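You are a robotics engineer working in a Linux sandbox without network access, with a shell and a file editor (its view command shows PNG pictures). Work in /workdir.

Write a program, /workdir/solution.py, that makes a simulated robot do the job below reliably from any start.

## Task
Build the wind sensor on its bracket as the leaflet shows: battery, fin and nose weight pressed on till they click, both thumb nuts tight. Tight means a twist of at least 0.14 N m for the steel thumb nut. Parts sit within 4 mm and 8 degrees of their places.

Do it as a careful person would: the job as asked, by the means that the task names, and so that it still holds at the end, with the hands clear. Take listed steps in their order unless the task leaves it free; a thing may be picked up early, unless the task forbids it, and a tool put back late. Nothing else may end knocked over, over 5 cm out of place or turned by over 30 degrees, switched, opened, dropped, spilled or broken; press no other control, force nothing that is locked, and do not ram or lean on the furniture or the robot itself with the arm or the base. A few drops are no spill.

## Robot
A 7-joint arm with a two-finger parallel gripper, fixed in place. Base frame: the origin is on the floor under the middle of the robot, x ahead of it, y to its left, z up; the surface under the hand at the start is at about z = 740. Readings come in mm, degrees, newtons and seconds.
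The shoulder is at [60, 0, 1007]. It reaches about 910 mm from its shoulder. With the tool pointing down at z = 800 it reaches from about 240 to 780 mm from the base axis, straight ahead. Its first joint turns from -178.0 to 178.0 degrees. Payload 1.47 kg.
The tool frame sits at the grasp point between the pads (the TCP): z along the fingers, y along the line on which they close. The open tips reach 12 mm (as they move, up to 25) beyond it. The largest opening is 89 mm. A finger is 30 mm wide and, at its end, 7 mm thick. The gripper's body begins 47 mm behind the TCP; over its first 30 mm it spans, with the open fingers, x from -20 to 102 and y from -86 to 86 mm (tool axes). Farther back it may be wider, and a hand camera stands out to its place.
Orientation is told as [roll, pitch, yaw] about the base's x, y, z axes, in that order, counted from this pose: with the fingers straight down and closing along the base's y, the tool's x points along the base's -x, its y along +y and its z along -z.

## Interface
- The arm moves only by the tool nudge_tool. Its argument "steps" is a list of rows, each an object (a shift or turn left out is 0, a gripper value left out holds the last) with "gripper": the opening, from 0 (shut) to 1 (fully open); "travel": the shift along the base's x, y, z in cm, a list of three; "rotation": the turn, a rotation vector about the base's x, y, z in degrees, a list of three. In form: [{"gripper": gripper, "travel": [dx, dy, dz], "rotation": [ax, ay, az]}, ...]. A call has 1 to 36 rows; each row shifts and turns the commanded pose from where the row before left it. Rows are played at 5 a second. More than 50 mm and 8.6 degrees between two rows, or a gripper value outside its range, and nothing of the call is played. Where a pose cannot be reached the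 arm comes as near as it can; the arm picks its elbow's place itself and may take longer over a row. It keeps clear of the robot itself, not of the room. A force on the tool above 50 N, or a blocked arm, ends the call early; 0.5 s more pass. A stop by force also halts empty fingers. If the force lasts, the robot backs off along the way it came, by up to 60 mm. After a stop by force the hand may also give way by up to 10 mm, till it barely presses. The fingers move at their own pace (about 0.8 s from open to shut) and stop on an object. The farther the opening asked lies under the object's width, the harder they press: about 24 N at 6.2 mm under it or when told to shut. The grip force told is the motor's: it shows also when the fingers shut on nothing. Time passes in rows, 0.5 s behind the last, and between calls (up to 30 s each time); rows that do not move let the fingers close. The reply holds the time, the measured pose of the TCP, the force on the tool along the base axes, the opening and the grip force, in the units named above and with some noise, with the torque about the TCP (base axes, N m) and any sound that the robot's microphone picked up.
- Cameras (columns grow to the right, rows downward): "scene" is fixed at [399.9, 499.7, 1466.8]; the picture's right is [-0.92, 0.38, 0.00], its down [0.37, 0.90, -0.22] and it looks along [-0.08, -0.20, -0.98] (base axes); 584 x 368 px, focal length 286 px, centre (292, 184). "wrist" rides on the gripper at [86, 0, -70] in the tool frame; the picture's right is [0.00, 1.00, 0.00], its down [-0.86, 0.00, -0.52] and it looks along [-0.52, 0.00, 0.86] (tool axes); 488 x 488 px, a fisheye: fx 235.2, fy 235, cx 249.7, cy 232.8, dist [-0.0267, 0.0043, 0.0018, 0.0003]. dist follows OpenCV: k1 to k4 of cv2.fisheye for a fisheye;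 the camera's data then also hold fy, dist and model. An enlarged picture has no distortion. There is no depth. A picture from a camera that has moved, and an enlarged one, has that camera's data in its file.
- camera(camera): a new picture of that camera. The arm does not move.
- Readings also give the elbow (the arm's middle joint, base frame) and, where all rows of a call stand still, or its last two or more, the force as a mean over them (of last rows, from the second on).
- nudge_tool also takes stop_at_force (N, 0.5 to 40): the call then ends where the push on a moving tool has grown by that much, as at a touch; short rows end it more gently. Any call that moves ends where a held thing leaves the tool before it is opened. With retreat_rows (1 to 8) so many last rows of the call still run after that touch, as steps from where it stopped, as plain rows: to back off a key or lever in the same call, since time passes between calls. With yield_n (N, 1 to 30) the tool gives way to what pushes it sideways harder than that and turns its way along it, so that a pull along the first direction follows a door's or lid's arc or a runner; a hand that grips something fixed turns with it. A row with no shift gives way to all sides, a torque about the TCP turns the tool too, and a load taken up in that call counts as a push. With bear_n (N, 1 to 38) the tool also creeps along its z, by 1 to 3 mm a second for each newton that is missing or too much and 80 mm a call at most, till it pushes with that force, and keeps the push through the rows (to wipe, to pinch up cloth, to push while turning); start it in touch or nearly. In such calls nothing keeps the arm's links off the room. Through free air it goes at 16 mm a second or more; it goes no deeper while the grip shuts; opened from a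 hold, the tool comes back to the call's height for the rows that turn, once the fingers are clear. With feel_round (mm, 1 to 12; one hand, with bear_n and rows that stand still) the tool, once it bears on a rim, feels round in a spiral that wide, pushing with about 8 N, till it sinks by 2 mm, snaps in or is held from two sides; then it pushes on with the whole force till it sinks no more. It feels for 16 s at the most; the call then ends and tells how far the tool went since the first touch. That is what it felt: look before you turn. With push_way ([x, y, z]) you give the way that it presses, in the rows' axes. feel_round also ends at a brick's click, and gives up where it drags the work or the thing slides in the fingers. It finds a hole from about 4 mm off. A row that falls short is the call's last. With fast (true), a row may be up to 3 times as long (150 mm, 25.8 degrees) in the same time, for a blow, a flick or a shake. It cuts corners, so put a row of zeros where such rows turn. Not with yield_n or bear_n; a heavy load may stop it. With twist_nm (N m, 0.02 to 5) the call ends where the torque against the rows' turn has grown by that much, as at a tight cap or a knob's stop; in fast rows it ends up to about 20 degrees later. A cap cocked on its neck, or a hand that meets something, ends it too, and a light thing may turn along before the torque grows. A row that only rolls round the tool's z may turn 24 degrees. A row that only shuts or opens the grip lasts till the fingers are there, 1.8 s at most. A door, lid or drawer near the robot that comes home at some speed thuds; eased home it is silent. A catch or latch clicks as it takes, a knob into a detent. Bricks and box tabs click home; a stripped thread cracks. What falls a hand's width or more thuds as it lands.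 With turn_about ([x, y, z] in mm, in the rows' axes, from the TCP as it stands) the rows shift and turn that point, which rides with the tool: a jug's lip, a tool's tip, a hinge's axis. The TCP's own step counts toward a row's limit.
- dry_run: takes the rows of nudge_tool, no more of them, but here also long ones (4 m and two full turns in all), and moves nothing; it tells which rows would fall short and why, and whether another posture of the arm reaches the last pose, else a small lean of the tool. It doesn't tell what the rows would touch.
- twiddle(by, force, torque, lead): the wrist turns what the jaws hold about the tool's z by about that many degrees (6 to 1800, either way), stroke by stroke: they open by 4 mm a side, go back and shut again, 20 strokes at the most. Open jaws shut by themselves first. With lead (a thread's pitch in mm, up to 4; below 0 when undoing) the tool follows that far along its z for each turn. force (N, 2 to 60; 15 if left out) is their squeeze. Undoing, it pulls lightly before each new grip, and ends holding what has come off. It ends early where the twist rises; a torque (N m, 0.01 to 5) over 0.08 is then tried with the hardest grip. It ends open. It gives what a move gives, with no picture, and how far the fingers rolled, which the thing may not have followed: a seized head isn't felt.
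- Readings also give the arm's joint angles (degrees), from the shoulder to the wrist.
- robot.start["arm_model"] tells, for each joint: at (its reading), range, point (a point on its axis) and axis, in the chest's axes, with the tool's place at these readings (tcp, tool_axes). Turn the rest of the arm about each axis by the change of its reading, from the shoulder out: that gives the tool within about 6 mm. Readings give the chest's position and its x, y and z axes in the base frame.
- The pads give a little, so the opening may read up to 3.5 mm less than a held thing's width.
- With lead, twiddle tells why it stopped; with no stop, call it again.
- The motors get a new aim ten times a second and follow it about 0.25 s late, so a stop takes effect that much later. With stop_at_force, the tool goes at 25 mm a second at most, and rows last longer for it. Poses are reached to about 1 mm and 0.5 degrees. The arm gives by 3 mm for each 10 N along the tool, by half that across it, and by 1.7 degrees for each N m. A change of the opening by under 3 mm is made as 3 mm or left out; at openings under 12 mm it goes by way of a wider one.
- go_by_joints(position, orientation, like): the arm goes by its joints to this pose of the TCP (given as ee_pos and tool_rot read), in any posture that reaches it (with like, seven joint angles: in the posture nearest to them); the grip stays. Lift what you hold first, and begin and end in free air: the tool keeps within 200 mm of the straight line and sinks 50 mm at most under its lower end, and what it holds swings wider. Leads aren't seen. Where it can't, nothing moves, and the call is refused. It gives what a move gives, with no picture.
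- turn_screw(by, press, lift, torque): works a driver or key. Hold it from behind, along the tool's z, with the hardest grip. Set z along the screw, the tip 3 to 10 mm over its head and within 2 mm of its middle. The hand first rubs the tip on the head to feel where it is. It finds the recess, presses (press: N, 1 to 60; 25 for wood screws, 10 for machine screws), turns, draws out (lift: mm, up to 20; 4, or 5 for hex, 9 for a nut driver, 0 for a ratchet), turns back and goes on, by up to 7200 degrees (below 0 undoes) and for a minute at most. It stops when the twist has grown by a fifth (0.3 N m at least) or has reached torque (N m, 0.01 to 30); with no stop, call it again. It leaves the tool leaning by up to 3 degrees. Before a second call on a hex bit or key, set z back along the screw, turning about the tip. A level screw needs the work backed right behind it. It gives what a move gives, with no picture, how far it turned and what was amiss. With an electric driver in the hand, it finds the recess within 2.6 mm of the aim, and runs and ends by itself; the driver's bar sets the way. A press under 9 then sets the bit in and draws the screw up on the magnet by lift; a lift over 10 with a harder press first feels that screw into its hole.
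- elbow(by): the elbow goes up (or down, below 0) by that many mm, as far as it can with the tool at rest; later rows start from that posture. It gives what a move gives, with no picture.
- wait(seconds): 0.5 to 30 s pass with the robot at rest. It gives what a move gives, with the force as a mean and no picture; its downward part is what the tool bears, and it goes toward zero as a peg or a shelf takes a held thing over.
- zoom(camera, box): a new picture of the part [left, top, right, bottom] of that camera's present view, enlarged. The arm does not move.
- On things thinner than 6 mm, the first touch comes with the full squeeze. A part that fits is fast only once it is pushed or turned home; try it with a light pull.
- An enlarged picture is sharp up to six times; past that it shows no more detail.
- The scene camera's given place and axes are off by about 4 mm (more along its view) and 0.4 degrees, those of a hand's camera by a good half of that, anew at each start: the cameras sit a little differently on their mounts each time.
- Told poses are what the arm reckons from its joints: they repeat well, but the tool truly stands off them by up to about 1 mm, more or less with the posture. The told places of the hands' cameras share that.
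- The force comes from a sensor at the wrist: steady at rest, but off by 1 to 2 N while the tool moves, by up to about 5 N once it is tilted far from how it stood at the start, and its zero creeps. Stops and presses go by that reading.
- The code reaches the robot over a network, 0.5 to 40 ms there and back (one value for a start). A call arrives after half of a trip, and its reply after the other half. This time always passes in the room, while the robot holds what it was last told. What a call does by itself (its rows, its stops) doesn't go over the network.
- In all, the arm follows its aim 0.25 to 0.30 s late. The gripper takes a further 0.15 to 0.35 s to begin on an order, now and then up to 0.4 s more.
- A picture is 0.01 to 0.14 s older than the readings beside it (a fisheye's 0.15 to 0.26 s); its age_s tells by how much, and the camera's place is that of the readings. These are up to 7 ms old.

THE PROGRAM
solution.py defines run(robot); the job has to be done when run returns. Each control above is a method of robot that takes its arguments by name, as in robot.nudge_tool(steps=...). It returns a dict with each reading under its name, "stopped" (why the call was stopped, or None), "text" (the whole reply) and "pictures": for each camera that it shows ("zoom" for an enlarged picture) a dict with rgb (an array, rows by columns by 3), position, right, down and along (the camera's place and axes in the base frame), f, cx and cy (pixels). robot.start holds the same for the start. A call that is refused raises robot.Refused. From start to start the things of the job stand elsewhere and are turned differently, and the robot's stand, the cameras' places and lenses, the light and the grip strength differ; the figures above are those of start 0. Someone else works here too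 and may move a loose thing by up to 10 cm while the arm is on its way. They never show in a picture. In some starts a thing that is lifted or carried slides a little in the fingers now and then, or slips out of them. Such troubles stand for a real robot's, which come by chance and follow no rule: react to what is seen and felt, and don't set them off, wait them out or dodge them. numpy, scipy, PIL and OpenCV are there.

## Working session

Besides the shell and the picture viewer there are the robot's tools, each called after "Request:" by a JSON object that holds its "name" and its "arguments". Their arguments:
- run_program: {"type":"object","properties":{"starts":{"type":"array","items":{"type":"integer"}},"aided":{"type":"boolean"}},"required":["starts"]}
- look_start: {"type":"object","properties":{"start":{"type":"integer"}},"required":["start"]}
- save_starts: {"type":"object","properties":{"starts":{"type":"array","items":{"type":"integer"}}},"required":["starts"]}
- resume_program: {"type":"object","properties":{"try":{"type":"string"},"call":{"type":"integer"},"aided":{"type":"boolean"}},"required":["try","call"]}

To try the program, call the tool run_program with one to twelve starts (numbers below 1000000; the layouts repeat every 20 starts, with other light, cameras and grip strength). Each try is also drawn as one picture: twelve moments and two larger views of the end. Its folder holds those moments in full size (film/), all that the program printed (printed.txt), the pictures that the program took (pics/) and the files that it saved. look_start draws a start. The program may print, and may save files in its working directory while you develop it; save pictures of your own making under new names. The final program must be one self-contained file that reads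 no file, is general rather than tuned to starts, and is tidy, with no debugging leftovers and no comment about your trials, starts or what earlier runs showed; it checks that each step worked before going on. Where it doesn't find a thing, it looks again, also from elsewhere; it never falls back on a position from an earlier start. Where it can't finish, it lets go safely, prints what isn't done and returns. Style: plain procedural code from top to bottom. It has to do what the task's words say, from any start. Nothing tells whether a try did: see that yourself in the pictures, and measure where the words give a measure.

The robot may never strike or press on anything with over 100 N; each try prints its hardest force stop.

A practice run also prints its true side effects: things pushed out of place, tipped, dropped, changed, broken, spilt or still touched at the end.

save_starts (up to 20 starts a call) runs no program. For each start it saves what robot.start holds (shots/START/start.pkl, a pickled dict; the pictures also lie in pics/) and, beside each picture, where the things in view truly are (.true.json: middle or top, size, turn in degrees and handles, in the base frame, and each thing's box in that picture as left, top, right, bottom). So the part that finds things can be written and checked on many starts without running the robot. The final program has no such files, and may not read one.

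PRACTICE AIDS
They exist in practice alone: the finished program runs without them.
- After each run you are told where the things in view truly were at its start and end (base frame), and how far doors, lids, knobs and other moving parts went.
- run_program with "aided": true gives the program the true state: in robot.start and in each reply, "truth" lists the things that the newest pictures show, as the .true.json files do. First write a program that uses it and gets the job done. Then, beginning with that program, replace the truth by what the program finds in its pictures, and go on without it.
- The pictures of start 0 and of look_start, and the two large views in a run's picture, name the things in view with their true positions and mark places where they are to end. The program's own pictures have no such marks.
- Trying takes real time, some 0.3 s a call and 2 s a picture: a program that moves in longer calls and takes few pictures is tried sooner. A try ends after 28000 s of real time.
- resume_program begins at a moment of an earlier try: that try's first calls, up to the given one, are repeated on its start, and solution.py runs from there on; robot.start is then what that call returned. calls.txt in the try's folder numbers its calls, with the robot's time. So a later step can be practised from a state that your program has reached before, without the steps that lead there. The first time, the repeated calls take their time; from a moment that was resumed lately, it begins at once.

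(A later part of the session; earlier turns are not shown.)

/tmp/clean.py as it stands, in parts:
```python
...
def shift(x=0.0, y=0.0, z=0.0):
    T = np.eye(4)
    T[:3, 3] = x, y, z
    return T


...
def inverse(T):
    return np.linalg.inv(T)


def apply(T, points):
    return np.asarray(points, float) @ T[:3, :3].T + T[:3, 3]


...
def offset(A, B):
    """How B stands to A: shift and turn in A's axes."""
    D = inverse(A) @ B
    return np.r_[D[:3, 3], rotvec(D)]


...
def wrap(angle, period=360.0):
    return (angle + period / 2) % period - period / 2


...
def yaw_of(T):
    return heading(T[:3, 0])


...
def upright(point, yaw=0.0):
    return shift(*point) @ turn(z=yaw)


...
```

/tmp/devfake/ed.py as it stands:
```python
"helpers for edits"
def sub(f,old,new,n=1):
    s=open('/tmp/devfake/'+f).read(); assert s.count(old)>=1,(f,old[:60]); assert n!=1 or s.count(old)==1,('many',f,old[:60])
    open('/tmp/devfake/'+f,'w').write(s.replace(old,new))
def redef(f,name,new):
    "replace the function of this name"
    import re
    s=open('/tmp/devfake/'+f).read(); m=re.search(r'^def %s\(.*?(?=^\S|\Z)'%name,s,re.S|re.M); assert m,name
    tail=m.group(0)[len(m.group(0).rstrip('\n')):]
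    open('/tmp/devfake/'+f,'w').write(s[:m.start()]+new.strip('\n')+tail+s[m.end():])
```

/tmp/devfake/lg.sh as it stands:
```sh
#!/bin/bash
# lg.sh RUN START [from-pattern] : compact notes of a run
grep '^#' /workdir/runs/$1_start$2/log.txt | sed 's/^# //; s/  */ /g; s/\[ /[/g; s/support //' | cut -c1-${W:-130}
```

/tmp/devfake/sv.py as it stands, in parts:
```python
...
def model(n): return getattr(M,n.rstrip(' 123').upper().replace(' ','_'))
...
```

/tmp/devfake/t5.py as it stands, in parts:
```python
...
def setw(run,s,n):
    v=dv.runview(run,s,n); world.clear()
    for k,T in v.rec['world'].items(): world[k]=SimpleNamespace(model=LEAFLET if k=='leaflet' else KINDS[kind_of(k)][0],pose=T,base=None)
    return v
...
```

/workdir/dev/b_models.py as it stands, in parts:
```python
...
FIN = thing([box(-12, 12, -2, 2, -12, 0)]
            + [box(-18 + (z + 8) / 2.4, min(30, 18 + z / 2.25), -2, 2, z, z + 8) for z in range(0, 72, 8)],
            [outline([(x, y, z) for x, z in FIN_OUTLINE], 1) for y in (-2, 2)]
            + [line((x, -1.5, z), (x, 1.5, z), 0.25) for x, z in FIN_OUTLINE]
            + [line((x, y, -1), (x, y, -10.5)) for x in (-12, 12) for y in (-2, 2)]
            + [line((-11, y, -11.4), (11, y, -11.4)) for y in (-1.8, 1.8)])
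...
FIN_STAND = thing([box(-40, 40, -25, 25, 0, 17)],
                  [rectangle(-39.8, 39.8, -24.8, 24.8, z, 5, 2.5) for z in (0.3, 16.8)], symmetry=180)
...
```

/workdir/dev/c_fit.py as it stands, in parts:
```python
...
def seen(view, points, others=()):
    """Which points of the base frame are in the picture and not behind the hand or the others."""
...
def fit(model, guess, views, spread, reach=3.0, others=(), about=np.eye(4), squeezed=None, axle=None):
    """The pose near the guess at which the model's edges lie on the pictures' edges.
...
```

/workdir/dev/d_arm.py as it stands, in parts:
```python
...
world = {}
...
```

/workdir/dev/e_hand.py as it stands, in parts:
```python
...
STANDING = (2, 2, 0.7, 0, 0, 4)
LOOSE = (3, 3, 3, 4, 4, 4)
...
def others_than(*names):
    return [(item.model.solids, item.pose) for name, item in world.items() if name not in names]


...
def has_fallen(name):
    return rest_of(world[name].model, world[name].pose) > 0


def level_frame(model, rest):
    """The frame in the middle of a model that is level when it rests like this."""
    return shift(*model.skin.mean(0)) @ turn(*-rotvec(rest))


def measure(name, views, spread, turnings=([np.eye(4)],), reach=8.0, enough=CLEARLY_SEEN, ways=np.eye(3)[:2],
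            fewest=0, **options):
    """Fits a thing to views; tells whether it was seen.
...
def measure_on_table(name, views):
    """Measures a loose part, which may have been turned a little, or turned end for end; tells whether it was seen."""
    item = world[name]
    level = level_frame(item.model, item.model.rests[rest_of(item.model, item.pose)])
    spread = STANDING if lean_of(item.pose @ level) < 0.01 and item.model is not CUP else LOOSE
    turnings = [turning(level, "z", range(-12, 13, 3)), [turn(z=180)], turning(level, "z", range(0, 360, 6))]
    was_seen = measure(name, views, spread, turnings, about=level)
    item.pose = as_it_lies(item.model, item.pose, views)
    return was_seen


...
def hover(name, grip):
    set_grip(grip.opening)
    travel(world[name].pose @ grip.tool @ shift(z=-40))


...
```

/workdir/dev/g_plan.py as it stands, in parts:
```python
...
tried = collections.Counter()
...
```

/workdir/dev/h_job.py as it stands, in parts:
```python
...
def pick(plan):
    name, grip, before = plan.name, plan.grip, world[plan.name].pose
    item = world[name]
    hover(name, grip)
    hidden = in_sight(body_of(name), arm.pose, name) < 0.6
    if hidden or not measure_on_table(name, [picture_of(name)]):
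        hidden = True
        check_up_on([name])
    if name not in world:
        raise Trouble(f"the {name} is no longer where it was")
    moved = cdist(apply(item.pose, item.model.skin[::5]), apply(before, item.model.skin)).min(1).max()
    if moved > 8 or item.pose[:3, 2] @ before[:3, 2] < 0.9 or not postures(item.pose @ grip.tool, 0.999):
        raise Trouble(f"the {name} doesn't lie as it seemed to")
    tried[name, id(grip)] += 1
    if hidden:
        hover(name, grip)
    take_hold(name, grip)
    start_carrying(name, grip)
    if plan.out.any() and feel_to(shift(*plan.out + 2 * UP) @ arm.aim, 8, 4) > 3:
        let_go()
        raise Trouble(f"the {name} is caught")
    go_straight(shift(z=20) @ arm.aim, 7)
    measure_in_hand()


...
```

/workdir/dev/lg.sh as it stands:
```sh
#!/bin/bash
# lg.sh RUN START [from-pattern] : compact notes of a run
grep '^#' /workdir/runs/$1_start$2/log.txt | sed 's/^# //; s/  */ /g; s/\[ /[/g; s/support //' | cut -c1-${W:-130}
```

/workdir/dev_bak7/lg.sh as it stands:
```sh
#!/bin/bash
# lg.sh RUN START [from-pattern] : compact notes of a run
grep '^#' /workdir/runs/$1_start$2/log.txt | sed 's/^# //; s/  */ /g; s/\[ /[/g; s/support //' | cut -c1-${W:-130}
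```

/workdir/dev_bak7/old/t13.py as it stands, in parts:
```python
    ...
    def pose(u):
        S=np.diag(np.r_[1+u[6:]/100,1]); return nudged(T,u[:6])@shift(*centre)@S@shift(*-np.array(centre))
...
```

```bash
cd /workdir/dev; W=170 ./lg.sh 048 190 | sed -n '1,400p' | grep -n -i -E "fin|TROUBLE" | head -70; grep -n "FIN" b_models.py
```

```text
5:pick_out fin stand 17 1 0.75 0.94 126 28 [926.2 53.24 739.99] [0. 0. 1.]
6:pick_out fin 18 1 0.92 0.64 195 1 [926.01 53.06 757.03] [0. 0. 1.]
7:pick_out fin 19 1 0.92 0.65 195 1 [926.04 53.11 757.06] [0. 0. 1.]
20:measure fin 32 [-1.07 2.52 -0.98 0. 0. -1.79] 0.85 432
158:TROUBLE the nut 2 doesn't seem to sit right
184:plan fin 17.27579102438803 11.6 0 [0. 0. 0.]
185:measure fin 140 [-0.34 -0.72 -0.49 0. 0. 5.49] 0.90 239
186:TROUBLE the fin doesn't lie as it seemed to
187:measure fin 141 [0.74 0.51 0.26 0. 0. -4.77] 0.72 436
188:plan fin 17.49379234637727 11.6 0 [0. 0. 0.]
189:measure fin 143 [-0.57 -0.09 -0.33 0. 0. 4.76] 0.87 239
190:TROUBLE the fin doesn't lie as it seemed to
191:measure fin 144 [0.6 0.37 0.29 0. 0. -5.2 ] 0.72 434
192:plan fin 17.42035873038791 11.6 0 [0. 0. 0.]
193:measure fin 146 [-0.52 -0.59 -0.31 0. 0. 5.22] 0.89 240
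194:TROUBLE the fin doesn't lie as it seemed to
195:measure fin 147 [0.36 0.36 0.18 0. 0. -5.23] 0.73 435
196:plan fin 17.37284385847818 11.6 0 [0. 0. 0.]
197:measure fin 149 [-0.58 -0.56 -0.14 0. 0. 5.41] 0.92 240
198:TROUBLE the fin doesn't lie as it seemed to
199:measure fin 150 [0.76 0.5 0.23 0. 0. -4.97] 0.73 437
200:plan fin 17.510642988025957 11.6 0 [0. 0. 0.]
201:measure fin 152 [-0.47 -0.34 -0.29 0. 0. 4.85] 0.88 240
202:TROUBLE the fin doesn't lie as it seemed to
203:measure fin 153 [0.3 0.28 0.51 0. 0. -5.66] 0.86 432
204:plan fin 17.256408222530762 11.6 0 [0. 0. 0.]
205:measure fin 155 [-0.26 -0.05 -0.53 0. 0. 4.85] 0.90 240
206:TROUBLE the fin doesn't lie as it seemed to
207:measure fin 156 [0.24 0.12 0.54 0. 0. -4.9 ] 0.85 432
208:plan fin 17.25453341121593 11.6 0 [0. 0. 0.]
209:measure fin 158 [-0.22 -0.8 -0.37 0. 0. 5.76] 0.93 239
210:TROUBLE the fin doesn't lie as it seemed to
211:measure fin 159 [0.25 0.92 0.23 0. 0. -5.75] 0.83 432
212:plan fin 17.279801989143657 11.6 0 [0. 0. 0.]
213:measure fin 161 [-0.08 -0.78 -0.33 0. 0. 5.78] 0.89 239
214:TROUBLE the fin doesn't lie as it seemed to
215:measure fin 162 [0.32 0.71 0.42 0. 0. -5.51] 0.73 434
216:plan fin 17.35307534275241 11.6 0 [0. 0. 0.]
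217:measure fin 164 [-0.55 -0.38 -0.5 0. 0. 4.98] 0.90 240
218:TROUBLE the fin doesn't lie as it seemed to
219:measure fin 165 [0.75 0.42 0.29 0. 0. -5.03] 0.77 433
220:plan fin 17.37717743909385 11.6 0 [0. 0. 0.]
221:measure fin 167 [-0.71 -0.7 -0.2 0. 0. 5.53] 0.90 241
222:TROUBLE the fin doesn't lie as it seemed to
223:measure fin 168 [0.47 0.33 0.61 0. 0. -5.71] 0.83 432
224:plan fin 17.2427493153987 11.6 0 [0. 0. 0.]
225:measure fin 170 [-0.34 -0.65 -0.42 0. 0. 5.56] 0.88 243
226:TROUBLE the fin doesn't lie as it seemed to
227:measure fin 171 [0.61 0.52 0.35 0. 0. -5.07] 0.71 435
228:plan fin 17.380871415932045 11.6 0 [0. 0. 0.]
229:measure fin 173 [-0.55 -0.34 -0.39 0. 0. 5.02] 0.89 244
230:TROUBLE the fin doesn't lie as it seemed to
80:FIN_OUTLINE = [(-18, 0), (18, 0), (30, 27), (30, 72), (12, 72)]
81:FIN = thing([box(-12, 12, -2, 2, -12, 0)]
83:            [outline([(x, y, z) for x, z in FIN_OUTLINE], 1) for y in (-2, 2)]
84:            + [line((x, -1.5, z), (x, 1.5, z), 0.25) for x, z in FIN_OUTLINE]
87:FIN.rests = [shift(z=17)]
88:FIN_STAND = thing([box(-40, 40, -25, 25, 0, 17)],
112:may_lie(FIN, turn(y=-112.6), SIDE, OTHER_SIDE)
```

```bash
cd /workdir/dev; cat d_arm.py; cat t35.py st.py t5.py
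```

```text
from c_fit import *
# ---------------------------------------------------------------- the arm

FULL_OPENING = 88.8
SWING = 115.0  # the first joint stays short of the mast behind the shoulder
MAST = np.array([-105.0, 168.0])
POINTING_DOWN = turn(y=180)
ROLLS = np.arange(-170.0, 171.0, 4.0)
DETOURS = [([], 0, 0), ([0.5], 10, 112), ([0.5], -5, 112), ([0.25, 0.75], 0, 112), ([0, 0.5, 1], -12, 108)]
CAMERA = shift(85.7, 0, -70) @ turn(y=-31.15) @ turn(z=90)

arm = SimpleNamespace(robot=None, pose=None, joints=None, opening=FULL_OPENING, reply=None, mount=np.eye(4),
                      held=None, in_hand=None, width=None, clicks=0, at_rest=False, idle_force=np.zeros(3))
world = {}


class Trouble(Exception):
    """A step went wrong in a way that another try may put right."""


def note(reply):
    arm.reply, arm.joints, arm.opening = reply, np.array(reply["joint angles"], float), reply["width"]
    arm.clicks += any(word in str(reply.get("heard")) for word in ("snap", "click"))
    arm.pose, arm.at_rest = shift(*reply["ee_pos"]), False
    arm.pose[:3, :3] = Rotation.from_euler("xyz", reply["tool_rot"], degrees=True).as_matrix() @ POINTING_DOWN[:3, :3]
    return reply


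def learn_arm(robot):
    """Reads the arm's links from its model, as they stand with all joints at zero."""
    arm.robot = robot
    note(robot.start)
    model, chest = robot.start["arm_model"], shift(*robot.start["chest position"])
    chest[:3, :3] = np.array(robot.start["chest axes"]).T
    arm.zero, arm.limits = np.array(model["at"]), np.array(model["range"]).T
    arm.limits[:, 0] = arm.limits[:, 0].clip(-SWING, SWING)
    arm.points, arm.axes = apply(chest, model["point"]), unit(np.array(model["axis"]) @ chest[:3, :3].T)
    arm.start = arm.aim = arm.pose
    arm.shoulder = arm.points[0]
    T, points, axes = forward(np.zeros(7))
    arm.upper, arm.fore = points[3] - points[1], points[5] - points[3]
    unrolled = Rotation.from_rotvec(-ROLLS[:, None] * UP, degrees=True)
    arm.wrist, arm.hinge = unrolled.apply(apply(inverse(T), points[5])), unrolled.apply(axes[5] @ T[:3, :3])
    arm.lens = make_view(robot.start["pictures"]["wrist"])


def forward(joints):
    """The tool's pose, and a point and the axis of each joint."""
    turns = Rotation.from_rotvec(arm.axes * (joints - arm.zero)[:, None], degrees=True).as_matrix()
    T, points, axes = np.eye(4), np.zeros((7, 3)), np.zeros((7, 3))
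    for i in range(7):
        points[i], axes[i] = apply(T, arm.points[i]), T[:3, :3] @ arm.axes[i]
        T[:3, :3] = T[:3, :3] @ turns[i]
        T[:3, 3] = points[i] - T[:3, :3] @ arm.points[i]
    return T @ arm.start, points, axes


def postures(T, stretch=0.996):
    """The joint angles, with the elbow upright and the wrist bent, that give this pose; the least twisted come first.

    Each roll of the last joint puts the wrist somewhere; it counts where the wrist's hinge
    then stands square to the forearm.
    """
    wrist, hinge = apply(T, arm.wrist) - arm.shoulder, arm.hinge @ T[:3, :3].T
    a, b, c = norm(arm.upper), norm(arm.fore), norm(wrist)
    if c.min() > stretch * (a + b):
        return []
    waist, slope = np.arctan2(wrist[:, 1], wrist[:, 0]), np.arctan2(norm(wrist[:, :2]), wrist[:, 2])
    upper = slope - np.arccos(((a * a + c * c - b * b) / (2 * a * c)).clip(-1, 1)) - np.arctan2(*arm.upper[::2])
    fore = slope + np.arccos(((b * b + c * c - a * a) / (2 * b * c)).clip(-1, 1)) - np.arctan2(*arm.fore[::2])
    along = np.c_[np.sin(fore) * np.cos(waist), np.sin(fore) * np.sin(waist), np.cos(fore)]
    side = np.c_[-np.sin(waist), np.cos(waist), 0 * waist]
    twist = np.arctan2((np.cross(side, hinge) * along).sum(1), (side * hinge).sum(1))
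    bend = np.arctan2((np.cross(along, T[:3, 2]) * hinge).sum(1), along @ T[:3, 2])
    angles = np.c_[np.degrees(np.c_[waist, upper, 0 * waist, fore - upper, twist, bend]), ROLLS]
    miss, found = (along * hinge).sum(1), []
    for i in np.flatnonzero((miss[:-1] > 0) != (miss[1:] > 0)):
        share = miss[i] / (miss[i] - miss[i + 1])
        joints = wrap(angles[i] + share * wrap(angles[i + 1] - angles[i]))
        within = (joints > arm.limits[0] + 4).all() and (joints < arm.limits[1] - 4).all() and abs(joints[5]) > 12
        if within and c[i] + share * (c[i + 1] - c[i]) < stretch * (a + b):
            found.append(joints)
    return sorted(found, key=twistedness)


def twistedness(joints):
    return abs(joints[4]) / 90 + max(0, 22 - joints[5]) / 6 + (joints[6] / 130) ** 4


def azimuth(point):
    return heading(np.asarray(point) - arm.shoulder)


def tool_pose(point, yaw, lean=0.0, toward=0.0):
    """The tool at a point with its camera on the side away from yaw, its tip leaning toward a heading."""
    axis = np.array([np.sin(np.radians(toward)), -np.cos(np.radians(toward)), 0])
    return shift(*point) @ turn(*axis * lean) @ turn(z=yaw) @ POINTING_DOWN


def obstacles(*ignored):
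    points = [apply(item.pose, item.model.skin) for name, item in world.items() if name not in ignored + (arm.held,)]
    return np.vstack(points + [np.zeros((1, 3))])


@functools.cache
def hand_corners(opening):
    return np.array([corner for s in hand_solids(opening) for corner in itertools.product(*zip(s.lo, s.hi))])


def hand_height(T, opening):
    """How far the hand's lowest point is over the table."""
    return (hand_corners(opening) @ T[2, :3]).min() + T[2, 3] - TABLE


def clearance(T, joints, opening, points, load=None):
    """The least distance from the hand, the wrist and a load to the points and the table."""
    solids = hand_solids(opening)
    local = apply(inverse(T), points)
    near = local[(abs(local - [25, 0, -80]) < [110, 110, 130]).all(1)]
    near[:, 1] = abs(near[:, 1])
    gaps = [25.0, -depth_in([s for s in solids if s.hi[1] > 0], near).max(initial=-25), 3 * hand_height(T, opening)]
    if load:
        model = world[load].model
        local = apply(inverse(arm.in_hand), local)
        gaps.append(-depth_in(model.solids, local[norm(local) < norm(model.skin).max() + 25]).max(initial=-25))
        gaps.append(lowest(model, T @ arm.in_hand) - TABLE)
    _, at, _ = forward(joints)
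    flange = apply(T, [0, 0, -200])
    centres = np.array([flange, (flange + at[5]) / 2] + [at[5] + share * (at[3] - at[5]) for share in (0, 0.25, 0.5)])
    return min(*gaps, cdist(centres, points).min() - 58, centres[:, 2].min() - TABLE - 58, norm(at[3, :2] - MAST) - 100)


def rows_through(poses, opening=None):
    rows, last = [], arm.aim
    for T in poses:
        rows.append({"travel": ((T[:3, 3] - last[:3, 3]) / 10).tolist(),
                     "rotation": rotvec(T[:3, :3] @ last[:3, :3].T).tolist()})
        if opening is not None:
            rows[-1]["gripper"] = float(np.clip(opening / FULL_OPENING, 0, 1))
        last = T
    return rows


def between(A, B, step=25.0, degrees=6.0):
    """Poses along the straight way from A to B."""
    v = offset(A, B)
    n = int(np.ceil(max(norm(v[:3]) / step, norm(v[3:]) / degrees, 1e-3)))
    return [nudged(A, v * k / n) for k in range(1, n + 1)]


def play(poses, opening=None, **options):
    """Moves through the poses. Rows add to the commanded pose, which is never far from the measured one."""
    rows = rows_through(poses, opening)
    for first in range(0, len(rows), 36):
        reply = note(arm.robot.nudge_tool(steps=rows[first:first + 36], **options))
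        if reply["stopped"]:
            break
    lag = offset(arm.pose, poses[-1]).reshape(2, 3) * (not reply["stopped"] and "bear_n" not in options)
    arm.aim = nudged(arm.pose, (unit(lag) * np.minimum(norm(lag), [0.6, 0.4])[:, None]).ravel())
    return reply


def come_to_rest():
    """Pictures lag behind the readings, so the arm has to stand still before one is taken."""
    if not arm.at_rest:
        arm.idle_force = note(arm.robot.wait(seconds=0.6))["wrist_force"]
        arm.at_rest = True


def go_straight(T, step=25.0):
    if stopped := play(between(arm.aim, T, step))["stopped"]:
        raise Trouble(f"stopped on the way ({stopped})")


def keeps_clear(way, points, room, ends):
    """Whether a way, as pairs of a pose and joint angles, has this much room; near the ends it may be tighter."""
    for T, joints in way or []:
        wanted = min([room] + [gap - 1 + 0.1 * max(0, norm(T[:3, 3] - end) - 30) for end, gap in ends])
        if clearance(T, joints, arm.opening, points, arm.held) < wanted:
            return False
    return bool(way)


def way_through(A, joints, poses):
    """The way from A through these poses; None where the arm can't follow it smoothly."""
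    way = [(A, joints)]
    for T in poses:
        joints = min(postures(T, 0.999), key=lambda other: abs(other - way[-1][1]).max(), default=None)
        if joints is None or abs(joints - way[-1][1]).max() > (25 if way[1:] else 45):
            return None
        way.append((T, joints))
    return way


def straight_way(A, joints, B):
    return way_through(A, joints, between(A, B, 12, 4))


def joint_way(a, b):
    """The way of a move by the joints; None where the robot wouldn't take it as it is."""
    share = np.linspace(0, 1, int(abs((b - a) / [1.5, 1.5, 2, 1.5, 3, 3, 6]).max()) + 2)
    way = [(forward(joints)[0], joints) for joints in a + share[:, None] * (b - a)]
    path = np.array([T[:3, 3] for T, _ in way])
    chord = path[0] + share[:, None] * (path[-1] - path[0])
    return way if norm(path - chord).max() < 170 and path[:, 2].min() > min(path[0, 2], path[-1, 2]) - 40 else None


def exits(T, joints, is_clear):
    """Ways from a pose up into more room, each higher than the last, as legs that go straight or by the joints."""
    sideways = [apply(turn(z=azimuth(T[:3, 3]) + angle), [1, 0, 0]) for angle in (180, 135, -135, 90, -90, 45, -45, 0)]
    directions = [UP, -T[:3, 2]] + [UP + slant * side for slant in (0.35, 0.9) for side in sideways]
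    found = [("straight", [(T, joints)])]
    for lift in (50, 110, 190):
        rise = np.clip(860 + lift - T[2, 3], 0, lift)
        legs = itertools.chain(
            (("straight", straight_way(T, joints, shift(*rise * way) @ T)) for way in directions),
            (("joints", joint_way(joints, joints + rise / 12 * np.array([aside, -1 - bend / 2, 0, bend, 0, 0, 0])))
             for bend, aside in itertools.product((0, 1, 2), (0, -0.5, 0.5))))
        found += itertools.islice((leg for leg in legs if is_clear(leg[1])), int(rise > 5))
    return found


def ways_to(T, points, room):
    """Clear ways from here to T, simplest first, as lists of legs."""
    v, goals = offset(arm.pose, T), postures(T, 0.999)
    gaps = [clearance(T, goal, arm.opening, points, arm.held) for goal in goals]
    ends = [(arm.pose[:3, 3], clearance(arm.pose, arm.joints, arm.opening, points, arm.held)),
            (T[:3, 3], max(gaps + [0.0]))]
    is_clear = lambda way: keeps_clear(way, points, room, ends)
    if norm(v[:3]) < 130 and norm(v[3:]) < 30 and is_clear(straight_way(arm.pose, arm.joints, T)):
        yield [("straight", straight_way(arm.pose, arm.joints, T))]
    outs = exits(arm.pose, arm.joints, is_clear)
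    for goal in (goal for goal, gap in zip(goals, gaps) if gap > ends[1][1] - 1):
        pairs = sorted(itertools.product(outs, exits(T, goal, is_clear)), key=lambda pair: len(pair[0][1] + pair[1][1]))
        for detour, (out, (kind, back)) in itertools.product(DETOURS, pairs):
            stops = stops_between(out[1][-1][1], back[-1][1], *detour)
            legs = [joint_way(*pair) for pair in zip(stops, stops[1:])]
            if all(legs) and all(map(is_clear, legs)):
                yield [out] + [("joints", leg) for leg in legs] + [(kind, back[::-1])]


def stops_between(a, b, shares, upper, elbow):
    """Postures from a to b; those in between have the hand drawn in and held high."""
    stops = [a + share * (b - a) for share in shares]
    for stop in stops:
        stop[1:4] = upper, 0, elbow
        stop[5] = np.clip(stop[5], -25, 25) if abs(b[4] - a[4]) > 60 else stop[5]
    return [a, *stops, b]


def follow(kind, way, halvings=2):
    """Goes along one leg. What the robot refuses to take by its joints is taken in halves, or felt along row by row."""
    T, joints = way[-1]
    if abs(offset(way[0][0], T)).max() < 0.01:
        return
    if kind == "straight":
        return go_straight(T)
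    angles = Rotation.from_matrix((T @ inverse(POINTING_DOWN))[:3, :3]).as_euler("xyz", degrees=True)
    try:
        reply = note(arm.robot.go_by_joints(position=T[:3, 3].tolist(), orientation=angles.tolist(),
                                            like=joints.tolist()))
        arm.aim = arm.pose if reply["stopped"] else T
    except arm.robot.Refused:
        if halvings and len(way) > 6:
            half = max(range(len(way) // 3, 2 * len(way) // 3 + 1), key=lambda i: abs(way[i][1][5]))
            follow(kind, way[:half + 1], halvings - 1)
            return follow(kind, way[half:], halvings - 1)
        reply = play([pose for (A, _), (B, _) in zip(way, way[1:]) for pose in between(A, B)], stop_at_force=15)
    if reply["stopped"]:
        raise Trouble(f"stopped on the way ({reply['stopped']})")


def travel(T):
    """Goes to T through free air."""
    points = obstacles()
    legs = next((legs for room in (16, 5, 1.5) for legs in ways_to(T, points, room)), None)
    if legs is None:
        raise Trouble("no free way for the hand")
    for kind, way in legs:
        follow(kind, way)
    if norm(arm.pose[:3, 3] - T[:3, 3]) > 5:
        raise Trouble("the arm falls short")


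# ---------------------------------------------------------------- looking

def hand_view(picture):
    """A view from the hand camera, tied to the tool's pose and corrected for how the camera sits."""
    view = make_view(picture)
    view.tool = view.pose @ inverse(CAMERA)
    view.tool[:3, 3] = arm.pose[:3, 3]
    view.told = view.tool @ CAMERA
    view.pose = view.told @ arm.mount
    view.blockers = [(fingers(arm.opening), view.tool)]
    return view


def fingers(opening):
    """The solids of the hand that show in its camera."""
    return hand_solids(opening)[5:]


def snap(points, margin=8.0):
    """An enlarged picture from the hand camera that takes in these points."""
    come_to_rest()
    arm.lens.pose = arm.pose @ CAMERA
    points = np.atleast_2d(points)
    pixels = project(arm.lens, points)
    half = np.ptp(pixels, axis=0).max() / 2 + margin * arm.lens.f / norm(points - arm.lens.pose[:3, 3]).min()
    half = np.clip(half, 28, 150)
    middle = np.clip((pixels.min(0) + pixels.max(0)) / 2, half + 10, 478 - half)
    reply = arm.robot.zoom(camera="wrist", box=[int(round(v)) for v in np.r_[middle - half, middle + half]])
    view = hand_view(reply["pictures"]["zoom"])
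    keep_view(view, reply)  # DBG
    return view


def looking_at(point, yaw, distance, lean=0.0, toward=0.0, slant=22.0):
    """The tool pose that has the point at this distance from the camera, slant degrees off the tool's z."""
    T = tool_pose(point, yaw, lean, toward)
    sight = np.array([-np.sin(np.radians(slant)), 0, np.cos(np.radians(slant))])
    return T @ shift(*-(CAMERA[:3, 3] + distance * sight))
from st import *
from t5 import setw
def load(run,s,tag,n):
    state(run,s,tag); base={k:i.base for k,i in world.items()}; v=setw(run,s,n)
    for k,i in world.items(): i.base=base.get(k)
    arm.held=arm.width=None
    return v
def show(name):
    t=time.time(); a=plan_aside(name); print('aside',a and (a.cost,a.place[:3,3],lean_of(a.place)),'%.0fs'%(time.time()-t))
    t=time.time(); p=best_drag(name); print('drag',p and (p[0][:3,3],lean_of(p[0]),p[1]),'%.0fs'%(time.time()-t))
if __name__=='__main__':
    load('045',101,'2',114); print(world['bearing 2'].pose, apply(inverse(world['bracket'].pose),middle_of('bearing 2'))); show('bearing 2')
    import re
    for l in open('/workdir/runs/045_start105/log.txt'):
        m=re.match(r'# identify fin (\d+) \[(.*?)\]',l)
        if m: last=m
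        if l.startswith('# identified') and 'last' in dir():
            n=int(last[1]); spot=np.array(last[2].split(),float)
            load('045',105,'11',n); vs=[setw('045',105,n+i) for i in range(3)]; load('045',105,'11',n); del world['fin']
            T=identify('fin',spot,vs); world['fin']=SimpleNamespace(model=FIN,pose=T,base=None); print(T[:3,3],from_edge(middle_of('fin')))
            t=time.time(); p=plan_step(STEPS[-1]); print('step',p and (p.cost,p.by),'%.0fs'%(time.time()-t))
            if not p: show('fin')
"st.py: offline state from a checkpoint"
from off import *
import h_job,g_plan,f_find,e_hand,d_arm
from h_job import *
for m in (h_job,g_plan,f_find,e_hand,d_arm): m.say=print
G={**vars(h_job)}; exec(open('/workdir/dev/dbg.py').read(),G)
def state(run,s,tag):
    learn_arm(SimpleNamespace(start=pickle.load(open(f'/workdir/shots/{s%20}/start.pkl','rb'))))
    G['restore'](None,f'{run}_start{s}/',tag) if 0 else None
    a,w,_,top,steps=pickle.load(open(f'/workdir/runs/{run}_start{s}/state_{tag}.pkl','rb'))
    vars(arm).update(a); world.clear(); table.spots=np.unique(np.round(np.array(top[0])/20)*20,axis=0) if isinstance(top[0],list) else top[0]; table.tone=top[2]; table.gain=top[3] if len(top)>3 else 1; lost.clear(); lost.update(top[1])
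    for n,i in w.items(): world[n]=SimpleNamespace(model=LEAFLET if n=='leaflet' else KINDS[kind_of(n)][0],**i)
    for x,y in zip(STEPS,steps): vars(x).update({k:v for k,v in y.items() if k not in('kind','base','seat','entry','rests_at','focus')})
from off import *
import h_job,g_plan,f_find,e_hand,d_arm
from h_job import *
for m in (h_job,g_plan,f_find,e_hand,d_arm): m.say=print
def setw(run,s,n):
    v=dv.runview(run,s,n); world.clear()
    for k,T in v.rec['world'].items(): world[k]=SimpleNamespace(model=LEAFLET if k=='leaflet' else KINDS[kind_of(k)][0],pose=T,base=None)
    return v
learn_arm(SimpleNamespace(start=pickle.load(open('/workdir/shots/13/start.pkl','rb'))))
if __name__=='__main__':
  for n in (100,102,104):
    v=setw('034',13,n)
    print([ (t['tilt'],t['yaw'],t['centre'],t['foot_top_z']) for t in v.rec['truth'] if 'vane' in t['name']])
    T0=world['vane'].pose
    for p in range(0,8):
        g=T0@shift(z=14)@turn(y=p)@shift(z=-14)
        f=fit(VANE,g,[v],LOOSE,3,others_than('vane'))
        print(n,p,offset(T0,f.pose),'%.2f'%f.support,f.count)
```

```bash
cd /workdir/dev; sed -n 75,115p b_models.py; cat > t42.py <<'E'
from t5 import *
for n in (17,18,32,33,140,141,142,143,144,155,156,157,158):
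    try: v=setw('048',190,n)
    except Exception as e: print(n,e); continue
    tr={t['name']:t for t in v.rec['truth'] if 'fin' in t['name']}
    print(n,'cam',v.pose[:3,3].round(0),{k:(t.get('yaw'),t.get('centre'),t.get('tilt')) for k,t in tr.items()}, [(k,world[k].pose[:3,3].round(1),round(yaw_of(world[k].pose),1)) for k in world if 'fin' in k])
E
OMP_NUM_THREADS=1 python3 t42.py
```

```text
             + [line((a, y, z), (b, y, z), 2.5)
                for y in (-5.95, 5.95) for z in (0.3, 11.8) for a, b in ((-43, -10), (10, 91))],
             VANE_ROUNDS)
BOSS = [(x, y, z) for x in (-12, 12) for y in (-12, 12) for z in (0, 28)]

FIN_OUTLINE = [(-18, 0), (18, 0), (30, 27), (30, 72), (12, 72)]
FIN = thing([box(-12, 12, -2, 2, -12, 0)]
            + [box(-18 + (z + 8) / 2.4, min(30, 18 + z / 2.25), -2, 2, z, z + 8) for z in range(0, 72, 8)],
            [outline([(x, y, z) for x, z in FIN_OUTLINE], 1) for y in (-2, 2)]
            + [line((x, -1.5, z), (x, 1.5, z), 0.25) for x, z in FIN_OUTLINE]
            + [line((x, y, -1), (x, y, -10.5)) for x in (-12, 12) for y in (-2, 2)]
            + [line((-11, y, -11.4), (11, y, -11.4)) for y in (-1.8, 1.8)])
FIN.rests = [shift(z=17)]
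FIN_STAND = thing([box(-40, 40, -25, 25, 0, 17)],
                  [rectangle(-39.8, 39.8, -24.8, 24.8, z, 5, 2.5) for z in (0.3, 16.8)], symmetry=180)

BOWL = box(31.65, 71.65, -2.84, 17.16, -13.15, 26.85)
BOWL.centre, BOWL.round_in, BOWL.radius = np.array([51.65, -2.84, 6.85]), np.ones(3), 19.82
RIM = shift(*BOWL.centre) @ turn(x=90)
CUP = thing([box(-5.9, 5.9, -5.9, 5.9, 0, 13.2), box(-5, 5, -5, 5, -10.8, 0), box(6, 33, -2.5, 2.5, 4, 9.8), BOWL],
            [box_edges(-5.76, 5.76, -5.83, 5.83, 0.1, 13.12, step=1), uprights(-5, 5, -5, 5, -8.5, -0.5, 1),
             rectangle(-3.8, 3.8, -3.8, 3.8, -10.87, step=1), rectangle(-5, 5, -5, 5, -9.7, step=1),
             moved_edge(RIM, circle(20, 0)), moved_edge(RIM, circle(18.33, 0))]
            + [line((7, y, z), (31, y, z)) for y in (-2.5, 2.5) for z in (4, 9.8)], [BOWL])
CUP.rests = [shift(z=8) @ turn(y=-10.5) @ turn(x=-90) @ shift(-33, -5.5, -7)]
CUP_STAND = thing([box(-95, 95, -38, 38, 0, 5), box(-95, 95, -38, -8, 0, 20), box(-95, 95, -1, 5, 0, 24.5)],
                  [rectangle(-95, 95, -38, 38, 4.7, 5, 4), rectangle(-95, 95, -38, -8, 20, 5, 4),
                   rectangle(-95, 95, -1, 5, 24.5, 1, 4)]
                  + [rectangle(x - 5.3, x + 5.3, -28.3, -17.7, 20) for x in (-64.7, -4.7, 55.3)], step=5)

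SIDE, OTHER_SIDE, HEAD = turn(x=90), turn(x=-90), turn(x=180)
may_lie(BATTERY, SIDE, turn(y=90), HEAD)
may_lie(BEARING, SIDE)
may_lie(NUT, SIDE, HEAD)
may_lie(NOSE, SIDE, turn(x=167))
may_lie(HUB, SIDE, turn(x=143), HEAD)
may_lie(VANE, turn(y=1.3) @ SIDE, turn(y=1.3) @ OTHER_SIDE)
may_lie(FIN, turn(y=-112.6), SIDE, OTHER_SIDE)
may_lie(CUP, turn(y=2.3) @ SIDE)

AXLES = {"hub": (-120, 0, 68), "vane": (120, 0, 102)}
17 cam [ 578.  197. 1181.] {'tail fin': (-65.0, [931.0, 50.0, 787.0], 0)} []
18 cam [ 578.  197. 1181.] {'tail fin': (-65.0, [931.0, 50.0, 787.0], 0)} [('fin stand', array([926.2,  53.2, 740. ]), np.float64(114.3))]
32 cam [906.  49. 956.] {'tail fin': (-65.0, [931.0, 50.0, 787.0], 0), 'fin stand': (-65.0, [928.0, 55.0, 748.0], 0)} [('fin stand', array([926.2,  53.2, 740. ]), np.float64(114.3)), ('fin', array([926. ,  53.1, 757.1]), np.float64(-62.9))]
33 cam [851. -24. 921.] {'tail fin': (-65.0, [931.0, 50.0, 787.0], 0), 'fin stand': (-65.0, [928.0, 55.0, 748.0], 0)} [('fin stand', array([926.2,  53.2, 740. ]), np.float64(114.3)), ('fin', array([926. ,  53.1, 757.1]), np.float64(-62.9))]
140 cam [868. -43. 904.] {'tail fin': (-65.0, [931.0, 50.0, 787.0], 0), 'fin stand': (-65.0, [928.0, 55.0, 748.0], 0)} [('fin stand', array([926.2,  53.2, 740. ]), np.float64(114.3)), ('fin', array([927.8,  55.2, 756.1]), np.float64(-64.7))]
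141 cam [908.  34. 952.] {'tail fin': (-65.0, [931.0, 50.0, 787.0], 0), 'fin stand': (-65.0, [928.0, 55.0, 748.0], 0)} [('fin stand', array([926.2,  53.2, 740. ]), np.float64(114.3)), ('fin', array([927. ,  55.2, 755.6]), np.float64(-59.2))]
142 cam [800. -44. 962.] {'tail fin': (-65.0, [931.0, 50.0, 787.0], 0), 'fin stand': (-65.0, [928.0, 55.0, 748.0], 0)} [('fin stand', array([926.2,  53.2, 740. ]), np.float64(114.3)), ('fin', array([927. ,  55.2, 755.6]), np.float64(-59.2))]
143 cam [870. -45. 903.] {'tail fin': (-65.0, [931.0, 50.0, 787.0], 0), 'fin stand': (-65.0, [928.0, 55.0, 748.0], 0)} [('fin stand', array([926.2,  53.2, 740. ]), np.float64(114.3)), ('fin', array([927.8,  54.8, 755.8]), np.float64(-64.0))]
144 cam [908.  42. 954.] {'tail fin': (-65.0, [931.0, 50.0, 787.0], 0), 'fin stand': (-65.0, [928.0, 55.0, 748.0], 0)} [('fin stand', array([926.2,  53.2, 740. ]), np.float64(114.3)), ('fin', array([927.5,  55.3, 755.5]), np.float64(-59.2))]
155 cam [869. -43. 903.] {'tail fin': (-65.0, [931.0, 50.0, 787.0], 0), 'fin stand': (-65.0, [928.0, 55.0, 748.0], 0)} [('fin stand', array([926.2,  53.2, 740. ]), np.float64(114.3)), ('fin', array([927.8,  55.1, 756. ]), np.float64(-64.8))]
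156 cam [908.  54. 954.] {'tail fin': (-65.0, [931.0, 50.0, 787.0], 0), 'fin stand': (-65.0, [928.0, 55.0, 748.0], 0)} [('fin stand', array([926.2,  53.2, 740. ]), np.float64(114.3)), ('fin', array([927.6,  55.3, 755.4]), np.float64(-60.0))]
157 cam [856. -21. 921.] {'tail fin': (-65.0, [931.0, 50.0, 787.0], 0), 'fin stand': (-65.0, [928.0, 55.0, 748.0], 0)} [('fin stand', array([926.2,  53.2, 740. ]), np.float64(114.3)), ('fin', array([927.6,  55.3, 755.4]), np.float64(-60.0))]
158 cam [868. -43. 903.] {'tail fin': (-65.0, [931.0, 50.0, 787.0], 0), 'fin stand': (-65.0, [928.0, 55.0, 748.0], 0)} [('fin stand', array([926.2,  53.2, 740. ]), np.float64(114.3)), ('fin', array([927.9,  55.2, 756. ]), np.float64(-64.9))]
```

```bash
cd /workdir/dev; cat > t42.py <<'E'
from t5 import *
vs={n:setw('048',190,n) for n in (32,33,140,141,142,155,156,157,158)}
setw('048',190,140)
print([t for t in vs[140].rec['truth'] if 'fin' in t['name']])
T0=upright((928,55,757),-65)
o=others_than('fin')
for ns in ([140],[141],[142],[141,142],[140,141,142],[155,156,157],[32,33],list(vs)):
    for nm,sp in (('tight',(1,1,0.7,0,0,0.1)),('stand',STANDING),('loose',LOOSE)):
        f=fit(FIN,T0,[vs[n] for n in ns],sp,3,o)
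        print(ns,nm,offset(T0,f.pose).round(2),'%.2f'%f.support,f.count)
E
OMP_NUM_THREADS=1 python3 t42.py
```

```text
[{'name': 'tail fin', 'centre': [931.0, 50.0, 787.0], 'size': [48.0, 4.0, 84.0], 'yaw': -65.0, 'tilt': 0, 'foot_top_z': [745.0, 829.0]}, {'name': 'fin stand', 'centre': [928.0, 55.0, 748.0], 'size': [80.0, 50.0, 17.0], 'yaw': -65.0, 'tilt': 0, 'foot_top_z': [740.0, 757.0]}]
[140] tight [ 0.09 -0.38 -0.51  0.    0.    0.  ] 0.77 228
[140] stand [-0.02 -1.38 -0.65  0.    0.    3.11] 0.90 240
[140] loose [-0.73 -0.24 -1.24  0.68  0.27  4.77] 0.92 240
[141] tight [ 0.33 -0.24 -0.26  0.    0.    0.02] 0.69 194
[141] stand [ 0.21 -0.36 -0.18  0.    0.    1.23] 0.81 194
[141] loose [-0.63 -0.54 -0.45 -0.05  0.79  1.24] 0.81 194
[142] tight [ 0.06 -0.69 -0.16  0.    0.   -0.01] 0.80 242
[142] stand [ 0.08 -0.59  0.13  0.    0.   -1.31] 0.72 242
[142] loose [-0.01 -1.91 -0.3  -1.84  0.05 -2.53] 0.87 242
[141, 142] tight [ 0.08 -0.18 -0.67  0.    0.    0.03] 0.81 436
[141, 142] stand [ 0.07 -0.28 -0.92  0.    0.    0.94] 0.74 436
[141, 142] loose [-0.36 -0.37 -0.48  0.12  0.43  1.07] 0.77 436
[140, 141, 142] tight [ 0.05 -0.22 -0.62  0.    0.    0.03] 0.80 664
[140, 141, 142] stand [ 0.01 -0.35 -0.76  0.    0.    0.89] 0.77 666
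[140, 141, 142] loose [-0.33 -0.34 -0.51  0.17  0.39  1.09] 0.79 667
[155, 156, 157] tight [ 0.03  0.02 -0.77  0.    0.    0.02] 0.83 660
[155, 156, 157] stand [ 0.02 -0.02 -0.78  0.    0.    0.18] 0.83 660
[155, 156, 157] loose [-0.21 -0.02 -0.64  0.05  0.22  0.25] 0.89 661
[32, 33] tight [-0.26 -0.03 -0.94  0.    0.    0.03] 0.84 432
[32, 33] stand [-0.27 -0.1  -0.93  0.    0.    0.28] 0.85 432
[32, 33] loose [-0.54 -0.13 -0.93  0.01  0.28  0.44] 0.85 432
[32, 33, 140, 141, 142, 155, 156, 157, 158] tight [-0.04 -0.   -0.83  0.    0.    0.07] 0.80 1984
[32, 33, 140, 141, 142, 155, 156, 157, 158] stand [-0.04 -0.06 -0.85  0.    0.    0.32] 0.80 1987
[32, 33, 140, 141, 142, 155, 156, 157, 158] loose [-0.24 -0.03 -0.71  0.09  0.22  0.38] 0.83 1987
```

```bash
cd /workdir/dev; cp -r /workdir/dev /workdir/dev_bak8; cat > p1.py <<'E'
from ed import *
sub('h_job.py','''    item = world[name]
    hover(name, grip)
    hidden =''','''    item = world[name]
    tried[name, id(grip)] += 1
    hover(name, grip)
    hidden =''')
sub('h_job.py','''    tried[name, id(grip)] += 1
    if hidden:''','''    if hidden:''')
sub('e_hand.py','''    was_seen = measure(name, views, spread, turnings, about=level)
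''','''    stand = world.get(f"{name} stand") if spread is STANDING and not has_fallen(name) else None
    if stand:
        stand.pose, stand.base = item.pose @ inverse(item.model.rests[0]), name
    was_seen = measure(name, views, spread, turnings, about=level)
    if stand:
        stand.base = None
''')
sub('e_hand.py','''    """Measures a loose part, which may have been turned a little, or turned end for end; tells whether it was seen."""
''','''    """Measures a loose part, which may have been turned a little, or turned end for end; tells whether it was seen.

    The fin is too thin to show how it is turned, so its stand is measured with it.
    """
''')
E
cp e_hand.py /tmp/e_old.py; python3 p1.py
cat > t43.py <<'E'
from t5 import *
import re,glob,sys
for m in (h_job,g_plan,f_find,e_hand,d_arm): m.say=lambda *a:None
rows=[]
for d in sorted(glob.glob('/workdir/runs/04[4-8]_start*')):
    run,s=re.match(r'.*/(\d+)_start(\d+)',d).groups(); s=int(s)
    L=open(d+'/log.txt').read().splitlines(); after=False; k=0
    for l in L:
        if l.startswith('# plan fin'): after=True
        m=re.match(r'# measure fin (\d+) ',l)
        if m and after and k<2:
            after=False; k+=1; n=int(m[1])
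            try: v=setw(run,s,n)
            except Exception as e: continue
            tr=[t for t in v.rec['truth'] if t['name']=='tail fin']
            if not tr or tr[0]['tilt'] or 'fin stand' not in world or 'fin' not in world or has_fallen('fin'): continue
            t=tr[0]; out=[]
            for use in (0,1):
                setw(run,s,n)
                if not use: world['x stand']=world.pop('fin stand')
                e0=wrap(yaw_of(world['fin'].pose)-t['yaw'],180)
                ok=measure_on_table('fin',[v]); T=world['fin'].pose
                c=apply(T,[6,0,30]); dd=(c-t['centre'])@T[:3,:3]
                out.append((ok,round(wrap(yaw_of(T)-t['yaw'],180),1),dd.round(1)))
            print(run,s,n,'before %.1f'%e0,out); rows.append((e0,out[0][1],out[1][1]))
print(np.sqrt((np.array(rows)**2).mean(0)),abs(np.array(rows)).max(0))
E
OMP_NUM_THREADS=1 python3 t43.py
```

```text
044 103 142 before 1.0 [(True, np.float64(-1.8), array([-1.2,  0.2, -0.1])), (True, np.float64(0.0), array([-1. , -0.5,  0.2]))]
044 106 120 before -2.4 [(True, np.float64(-2.8), array([0.2, 0.1, 0.1])), (True, np.float64(-2.1), array([-0.1,  0.4, -0.1]))]
044 107 135 before -0.5 [(True, np.float64(0.5), array([-0.9,  0. , -0.1])), (True, np.float64(0.3), array([-0.6,  0.1,  0.3]))]
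044 109 125 before -0.1 [(True, np.float64(-0.8), array([0.1, 0.3, 0.3])), (True, np.float64(-0.8), array([0.1, 0.3, 0.3]))]
044 110 171 before 2.1 [(True, np.float64(3.4), array([-0.1, -1.3, -0.6])), (True, np.float64(-0.3), array([ 0.3, -0.8, -0.2]))]
044 115 119 before 1.0 [(True, np.float64(1.1), array([-0.7, -0.1,  0.2])), (True, np.float64(0.7), array([-0.7, -0.2,  0.3]))]
044 117 134 before 0.9 [(True, np.float64(0.3), array([-0. ,  0.1, -0. ])), (True, np.float64(0.3), array([-0.1,  0.1,  0.2]))]
044 118 148 before 1.0 [(True, np.float64(4.8), array([-0.7, -1.1, -1.1])), (True, np.float64(-0.6), array([-0.1, -1. , -0.5]))]
044 121 168 before 0.4 [(True, np.float64(1.7), array([ 1. , -0.1,  0.2])), (True, np.float64(1.4), array([ 1. , -0.1,  0.2]))]
044 128 132 before 2.2 [(True, np.float64(0.3), array([-0.1,  0.1,  0.2])), (True, np.float64(0.2), array([0.1, 0.1, 0.5]))]
044 140 221 before 0.2 [(True, np.float64(-0.4), array([-0.5, -0.6, -0.1])), (True, np.float64(-0.7), array([-0.4, -0.5, -0. ]))]
045 102 218 before -1.0 [(True, np.float64(1.2), array([-0.1, -0.2, -0.3])), (True, np.float64(0.6), array([0.2, 0.1, 0. ]))]
045 104 200 before -6.3 [(True, np.float64(-2.9), array([ 0.1,  1. , -0.9])), (True, np.float64(-0.5), array([ 0.2,  0.4, -0.8]))]
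045 105 212 before 0.8 [(True, np.float64(-4.5), array([-1.2,  2.4, -1.8])), (True, np.float64(0.0), array([-1.1, -0.7, -1.2]))]
045 106 119 before -0.4 [(True, np.float64(-0.2), array([-0.3, -0.5, -0.1])), (True, np.float64(-0.2), array([-0.1, -0.4,  0.1]))]
045 108 307 before -0.1 [(True, np.float64(4.1), array([-0.2,  0.5,  0.1])), (True, np.float64(1.8), array([-0.2, -0.6, -0.2]))]
045 108 314 before -0.4 [(True, np.float64(2.6), array([-0.2,  0.1,  0.2])), (True, np.float64(0.8), array([-0.2, -0.7,  0.1]))]
045 111 215 before -0.6 [(True, np.float64(2.3), array([ 0. , -0.5, -0.2])), (True, np.float64(0.3), array([0.1, 0.3, 0.2]))]
045 112 165 before 1.7 [(True, np.float64(0.5), array([ 0.2, -0.1, -0.1])), (True, np.float64(0.6), array([ 0.2, -0.1, -0.1]))]
045 113 147 before 0.5 [(True, np.float64(0.2), array([-1.6,  1.9, -0.2])), (True, np.float64(0.2), array([-1.7,  1.9, -0. ]))]
045 114 210 before 0.7 [(True, np.float64(4.9), array([-0.9, -0.2, -1.2])), (True, np.float64(0.1), array([-0.8,  0.6, -1.2]))]
045 114 213 before 0.5 [(True, np.float64(4.9), array([-0.4, -0.3, -1.1])), (True, np.float64(-0.0), array([-0.1,  0.3, -0.9]))]
046 160 124 before -0.9 [(True, np.float64(-0.4), array([-0.6, -0. , -0.5])), (True, np.float64(-0.5), array([-0.5,  0. , -0.3]))]
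046 161 162 before -0.9 [(True, np.float64(-0.1), array([0.6, 0.1, 0.1])), (True, np.float64(-0.1), array([0.9, 0.1, 0.5]))]
046 162 117 before 0.2 [(True, np.float64(-0.4), array([ 0.5,  0.5, -0.3])), (True, np.float64(-0.3), array([ 0.5,  0.4, -0.3]))]
046 163 159 before -0.6 [(True, np.float64(-0.6), array([ 0.5, -0.4, -0.9])), (True, np.float64(-0.0), array([ 0.5, -0.6, -0.9]))]
046 164 136 before 2.7 [(True, np.float64(1.5), array([-0.7, -0.4, -1. ])), (True, np.float64(1.4), array([-0.7, -0.3, -1. ]))]
046 165 129 before 1.4 [(True, np.float64(-4.0), array([1.1, 2.8, 0.3])), (True, np.float64(-0.3), array([ 1.2, -0.1,  0.5]))]
046 166 133 before -0.6 [(True, np.float64(0.4), array([ 0.3, -0.2, -0.4])), (True, np.float64(-0.6), array([ 0.6,  0.1, -0.1]))]
046 167 136 before -0.3 [(True, np.float64(-0.1), array([-0.5, -0. , -0.7])), (True, np.float64(-0.4), array([-0.5,  0.1, -0.8]))]
046 168 179 before 0.2 [(True, np.float64(0.6), array([-0.1,  0. , -0.3])), (True, np.float64(0.6), array([ 0. ,  0.1, -0. ]))]
046 169 135 before 0.6 [(True, np.float64(-0.5), array([ 0.4, -0.6, -0.7])), (True, np.float64(-0.4), array([ 0.4, -0.6, -0.7]))]
046 170 173 before 0.2 [(True, np.float64(4.5), array([-0.4,  0.9, -0.1])), (True, np.float64(-0.2), array([-0.3,  1.5,  0.1]))]
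047 171 111 before -0.7 [(True, np.float64(-0.2), array([ 0.1,  0.4, -0. ])), (True, np.float64(-0.1), array([0.1, 0.3, 0.2]))]
048 172 133 before 2.0 [(True, np.float64(0.6), array([-0.1,  0.2, -0. ])), (True, np.float64(0.6), array([-0. ,  0.2,  0.2]))]
048 174 137 before 0.4 [(True, np.float64(4.7), array([-1.3, -1.3, -1.7])), (True, np.float64(-0.2), array([-0.6, -1.2, -1.1]))]
048 175 165 before 0.0 [(True, np.float64(0.1), array([-0.4,  0.1, -0.2])), (True, np.float64(0.3), array([-0.4,  0.2,  0. ]))]
048 176 141 before -2.1 [(True, np.float64(-1.3), array([1.4, 0.2, 0.1])), (True, np.float64(-0.5), array([0.9, 0.3, 0.4]))]
048 177 150 before 1.8 [(True, np.float64(0.3), array([ 0.3,  0.1, -0.7])), (True, np.float64(0.3), array([ 0.2,  0. , -0.5]))]
048 178 130 before -0.1 [(True, np.float64(2.5), array([ 0.2,  0. , -0.4])), (True, np.float64(-0.0), array([ 0.2,  0.6, -0.4]))]
048 179 144 before -0.6 [(True, np.float64(0.2), array([-0.1,  0.6, -0.7])), (True, np.float64(0.2), array([-0.1,  0.6, -0.7]))]
048 185 124 before 0.4 [(True, np.float64(-2.3), array([1. , 1.7, 0.2])), (True, np.float64(-0.5), array([1.1, 0.3, 0.4]))]
048 189 142 before -0.1 [(True, np.float64(-0.8), array([ 1.3,  0.1, -0.4])), (True, np.float64(-0.8), array([ 1.1,  0.2, -0.3]))]
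048 190 140 before 0.3 [(True, np.float64(5.8), array([-0.5, -0.8, -1.4])), (True, np.float64(6.6), array([-0. , -3.4, -0.7]))]
048 190 143 before 1.0 [(True, np.float64(5.8), array([-0.4, -0.3, -1.5])), (True, np.float64(-0.4), array([ 0.3, -0.2, -0.7]))]
048 193 120 before 0.5 [(True, np.float64(0.2), array([-0.1,  0.2, -0.9])), (True, np.float64(0.1), array([-0.2,  0.2, -0.9]))]
[1.41 2.56 1.17] [6.35 5.8  6.6 ]
```

```bash
cd /workdir/dev; cat vw.py; cat > t42.py <<'E'
from t5 import *
for n in (140,143,146,149,152,155,158):
    v=setw('048',190,n)
    T0=world['fin'].pose
    m=SimpleNamespace(**{**vars(FIN),'riders':[(FIN_STAND,shift(z=-17))]})
    f=fit(m,T0,[v],STANDING,3,others_than('fin','fin stand'),about=level_frame(FIN,FIN.rests[0])); print(n,offset(T0,f.pose).round(1),f.support,f.count)
    measure_on_table('fin',[v])
E
OMP_NUM_THREADS=1 python3 t42.py; S=700 C=2 python3 vw.py 048 190 '[140,143]' 'fin,fin stand'
```

```text
"vw.py RUN START n1,n2.. [names] : views with the world as it was after the next view"
from off import *
import os
from h_job import *
run,s,ns=sys.argv[1],int(sys.argv[2]),eval(sys.argv[3]); names=sys.argv[4].split(',') if len(sys.argv)>4 else []
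ims=[]
for n in ns:
    v=dv.runview(run,s,n)
    try: w=pickle.load(open(f'/workdir/runs/{run}_start{s}/view{n+1:03d}.pkl','rb'))
    except: w=pickle.load(open(f'/workdir/runs/{run}_start{s}/view{n:03d}.pkl','rb'))
    me=pickle.load(open(f'/workdir/runs/{run}_start{s}/view{n:03d}.pkl','rb'))
    items=[(KINDS[kind_of(k)][0],me['tool']@w['in_hand'] if k==w['held']==me['held'] else T) for k,T in w['world'].items() if kind_of(k) in names or k in names]
    im=overlay(v,items); ims.append(cv2.resize(im,None,fx=int(os.environ.get("S",480))/max(im.shape),fy=int(os.environ.get("S",480))/max(im.shape)))
sheet(ims,min(len(ims),int(os.environ.get("C",4))),'vw')
140 [ 0.3 -0.   0.3  0.   0.  -0.7] 0.7817094 251
measure fin 140 [ 0.46 -3.32  0.2   0.    0.    6.32] support 0.81 260
143 [ 0.1  0.7  0.4  0.   0.  -1.4] 0.78990716 254
measure fin 143 [ 0.06  0.66  0.45  0.    0.   -1.42] support 0.79 254
146 [ 0.1  0.2  0.4  0.   0.  -0.9] 0.7930118 253
measure fin 146 [ 0.05  0.19  0.42  0.    0.   -0.89] support 0.79 253
149 [-0.4  0.6 -0.   0.   0.   0.9] 0.7719282 255
measure fin 149 [-0.51 -1.09 -0.21  0.    0.    6.32] support 0.83 265
152 [ 0.   0.6  0.3  0.   0.  -1.2] 0.80772823 253
measure fin 152 [ 0.04  0.63  0.31  0.    0.   -1.23] support 0.81 253
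155 [ 0.4  0.2  0.4  0.   0.  -0.6] 0.7788416 254
measure fin 155 [ 0.38  0.23  0.41  0.    0.   -0.59] support 0.78 254
158 [ 0.3 -0.   0.4  0.   0.  -0.5] 0.7951622 251
measure fin 158 [ 0.33 -0.03  0.38  0.    0.   -0.48] support 0.80 251
```

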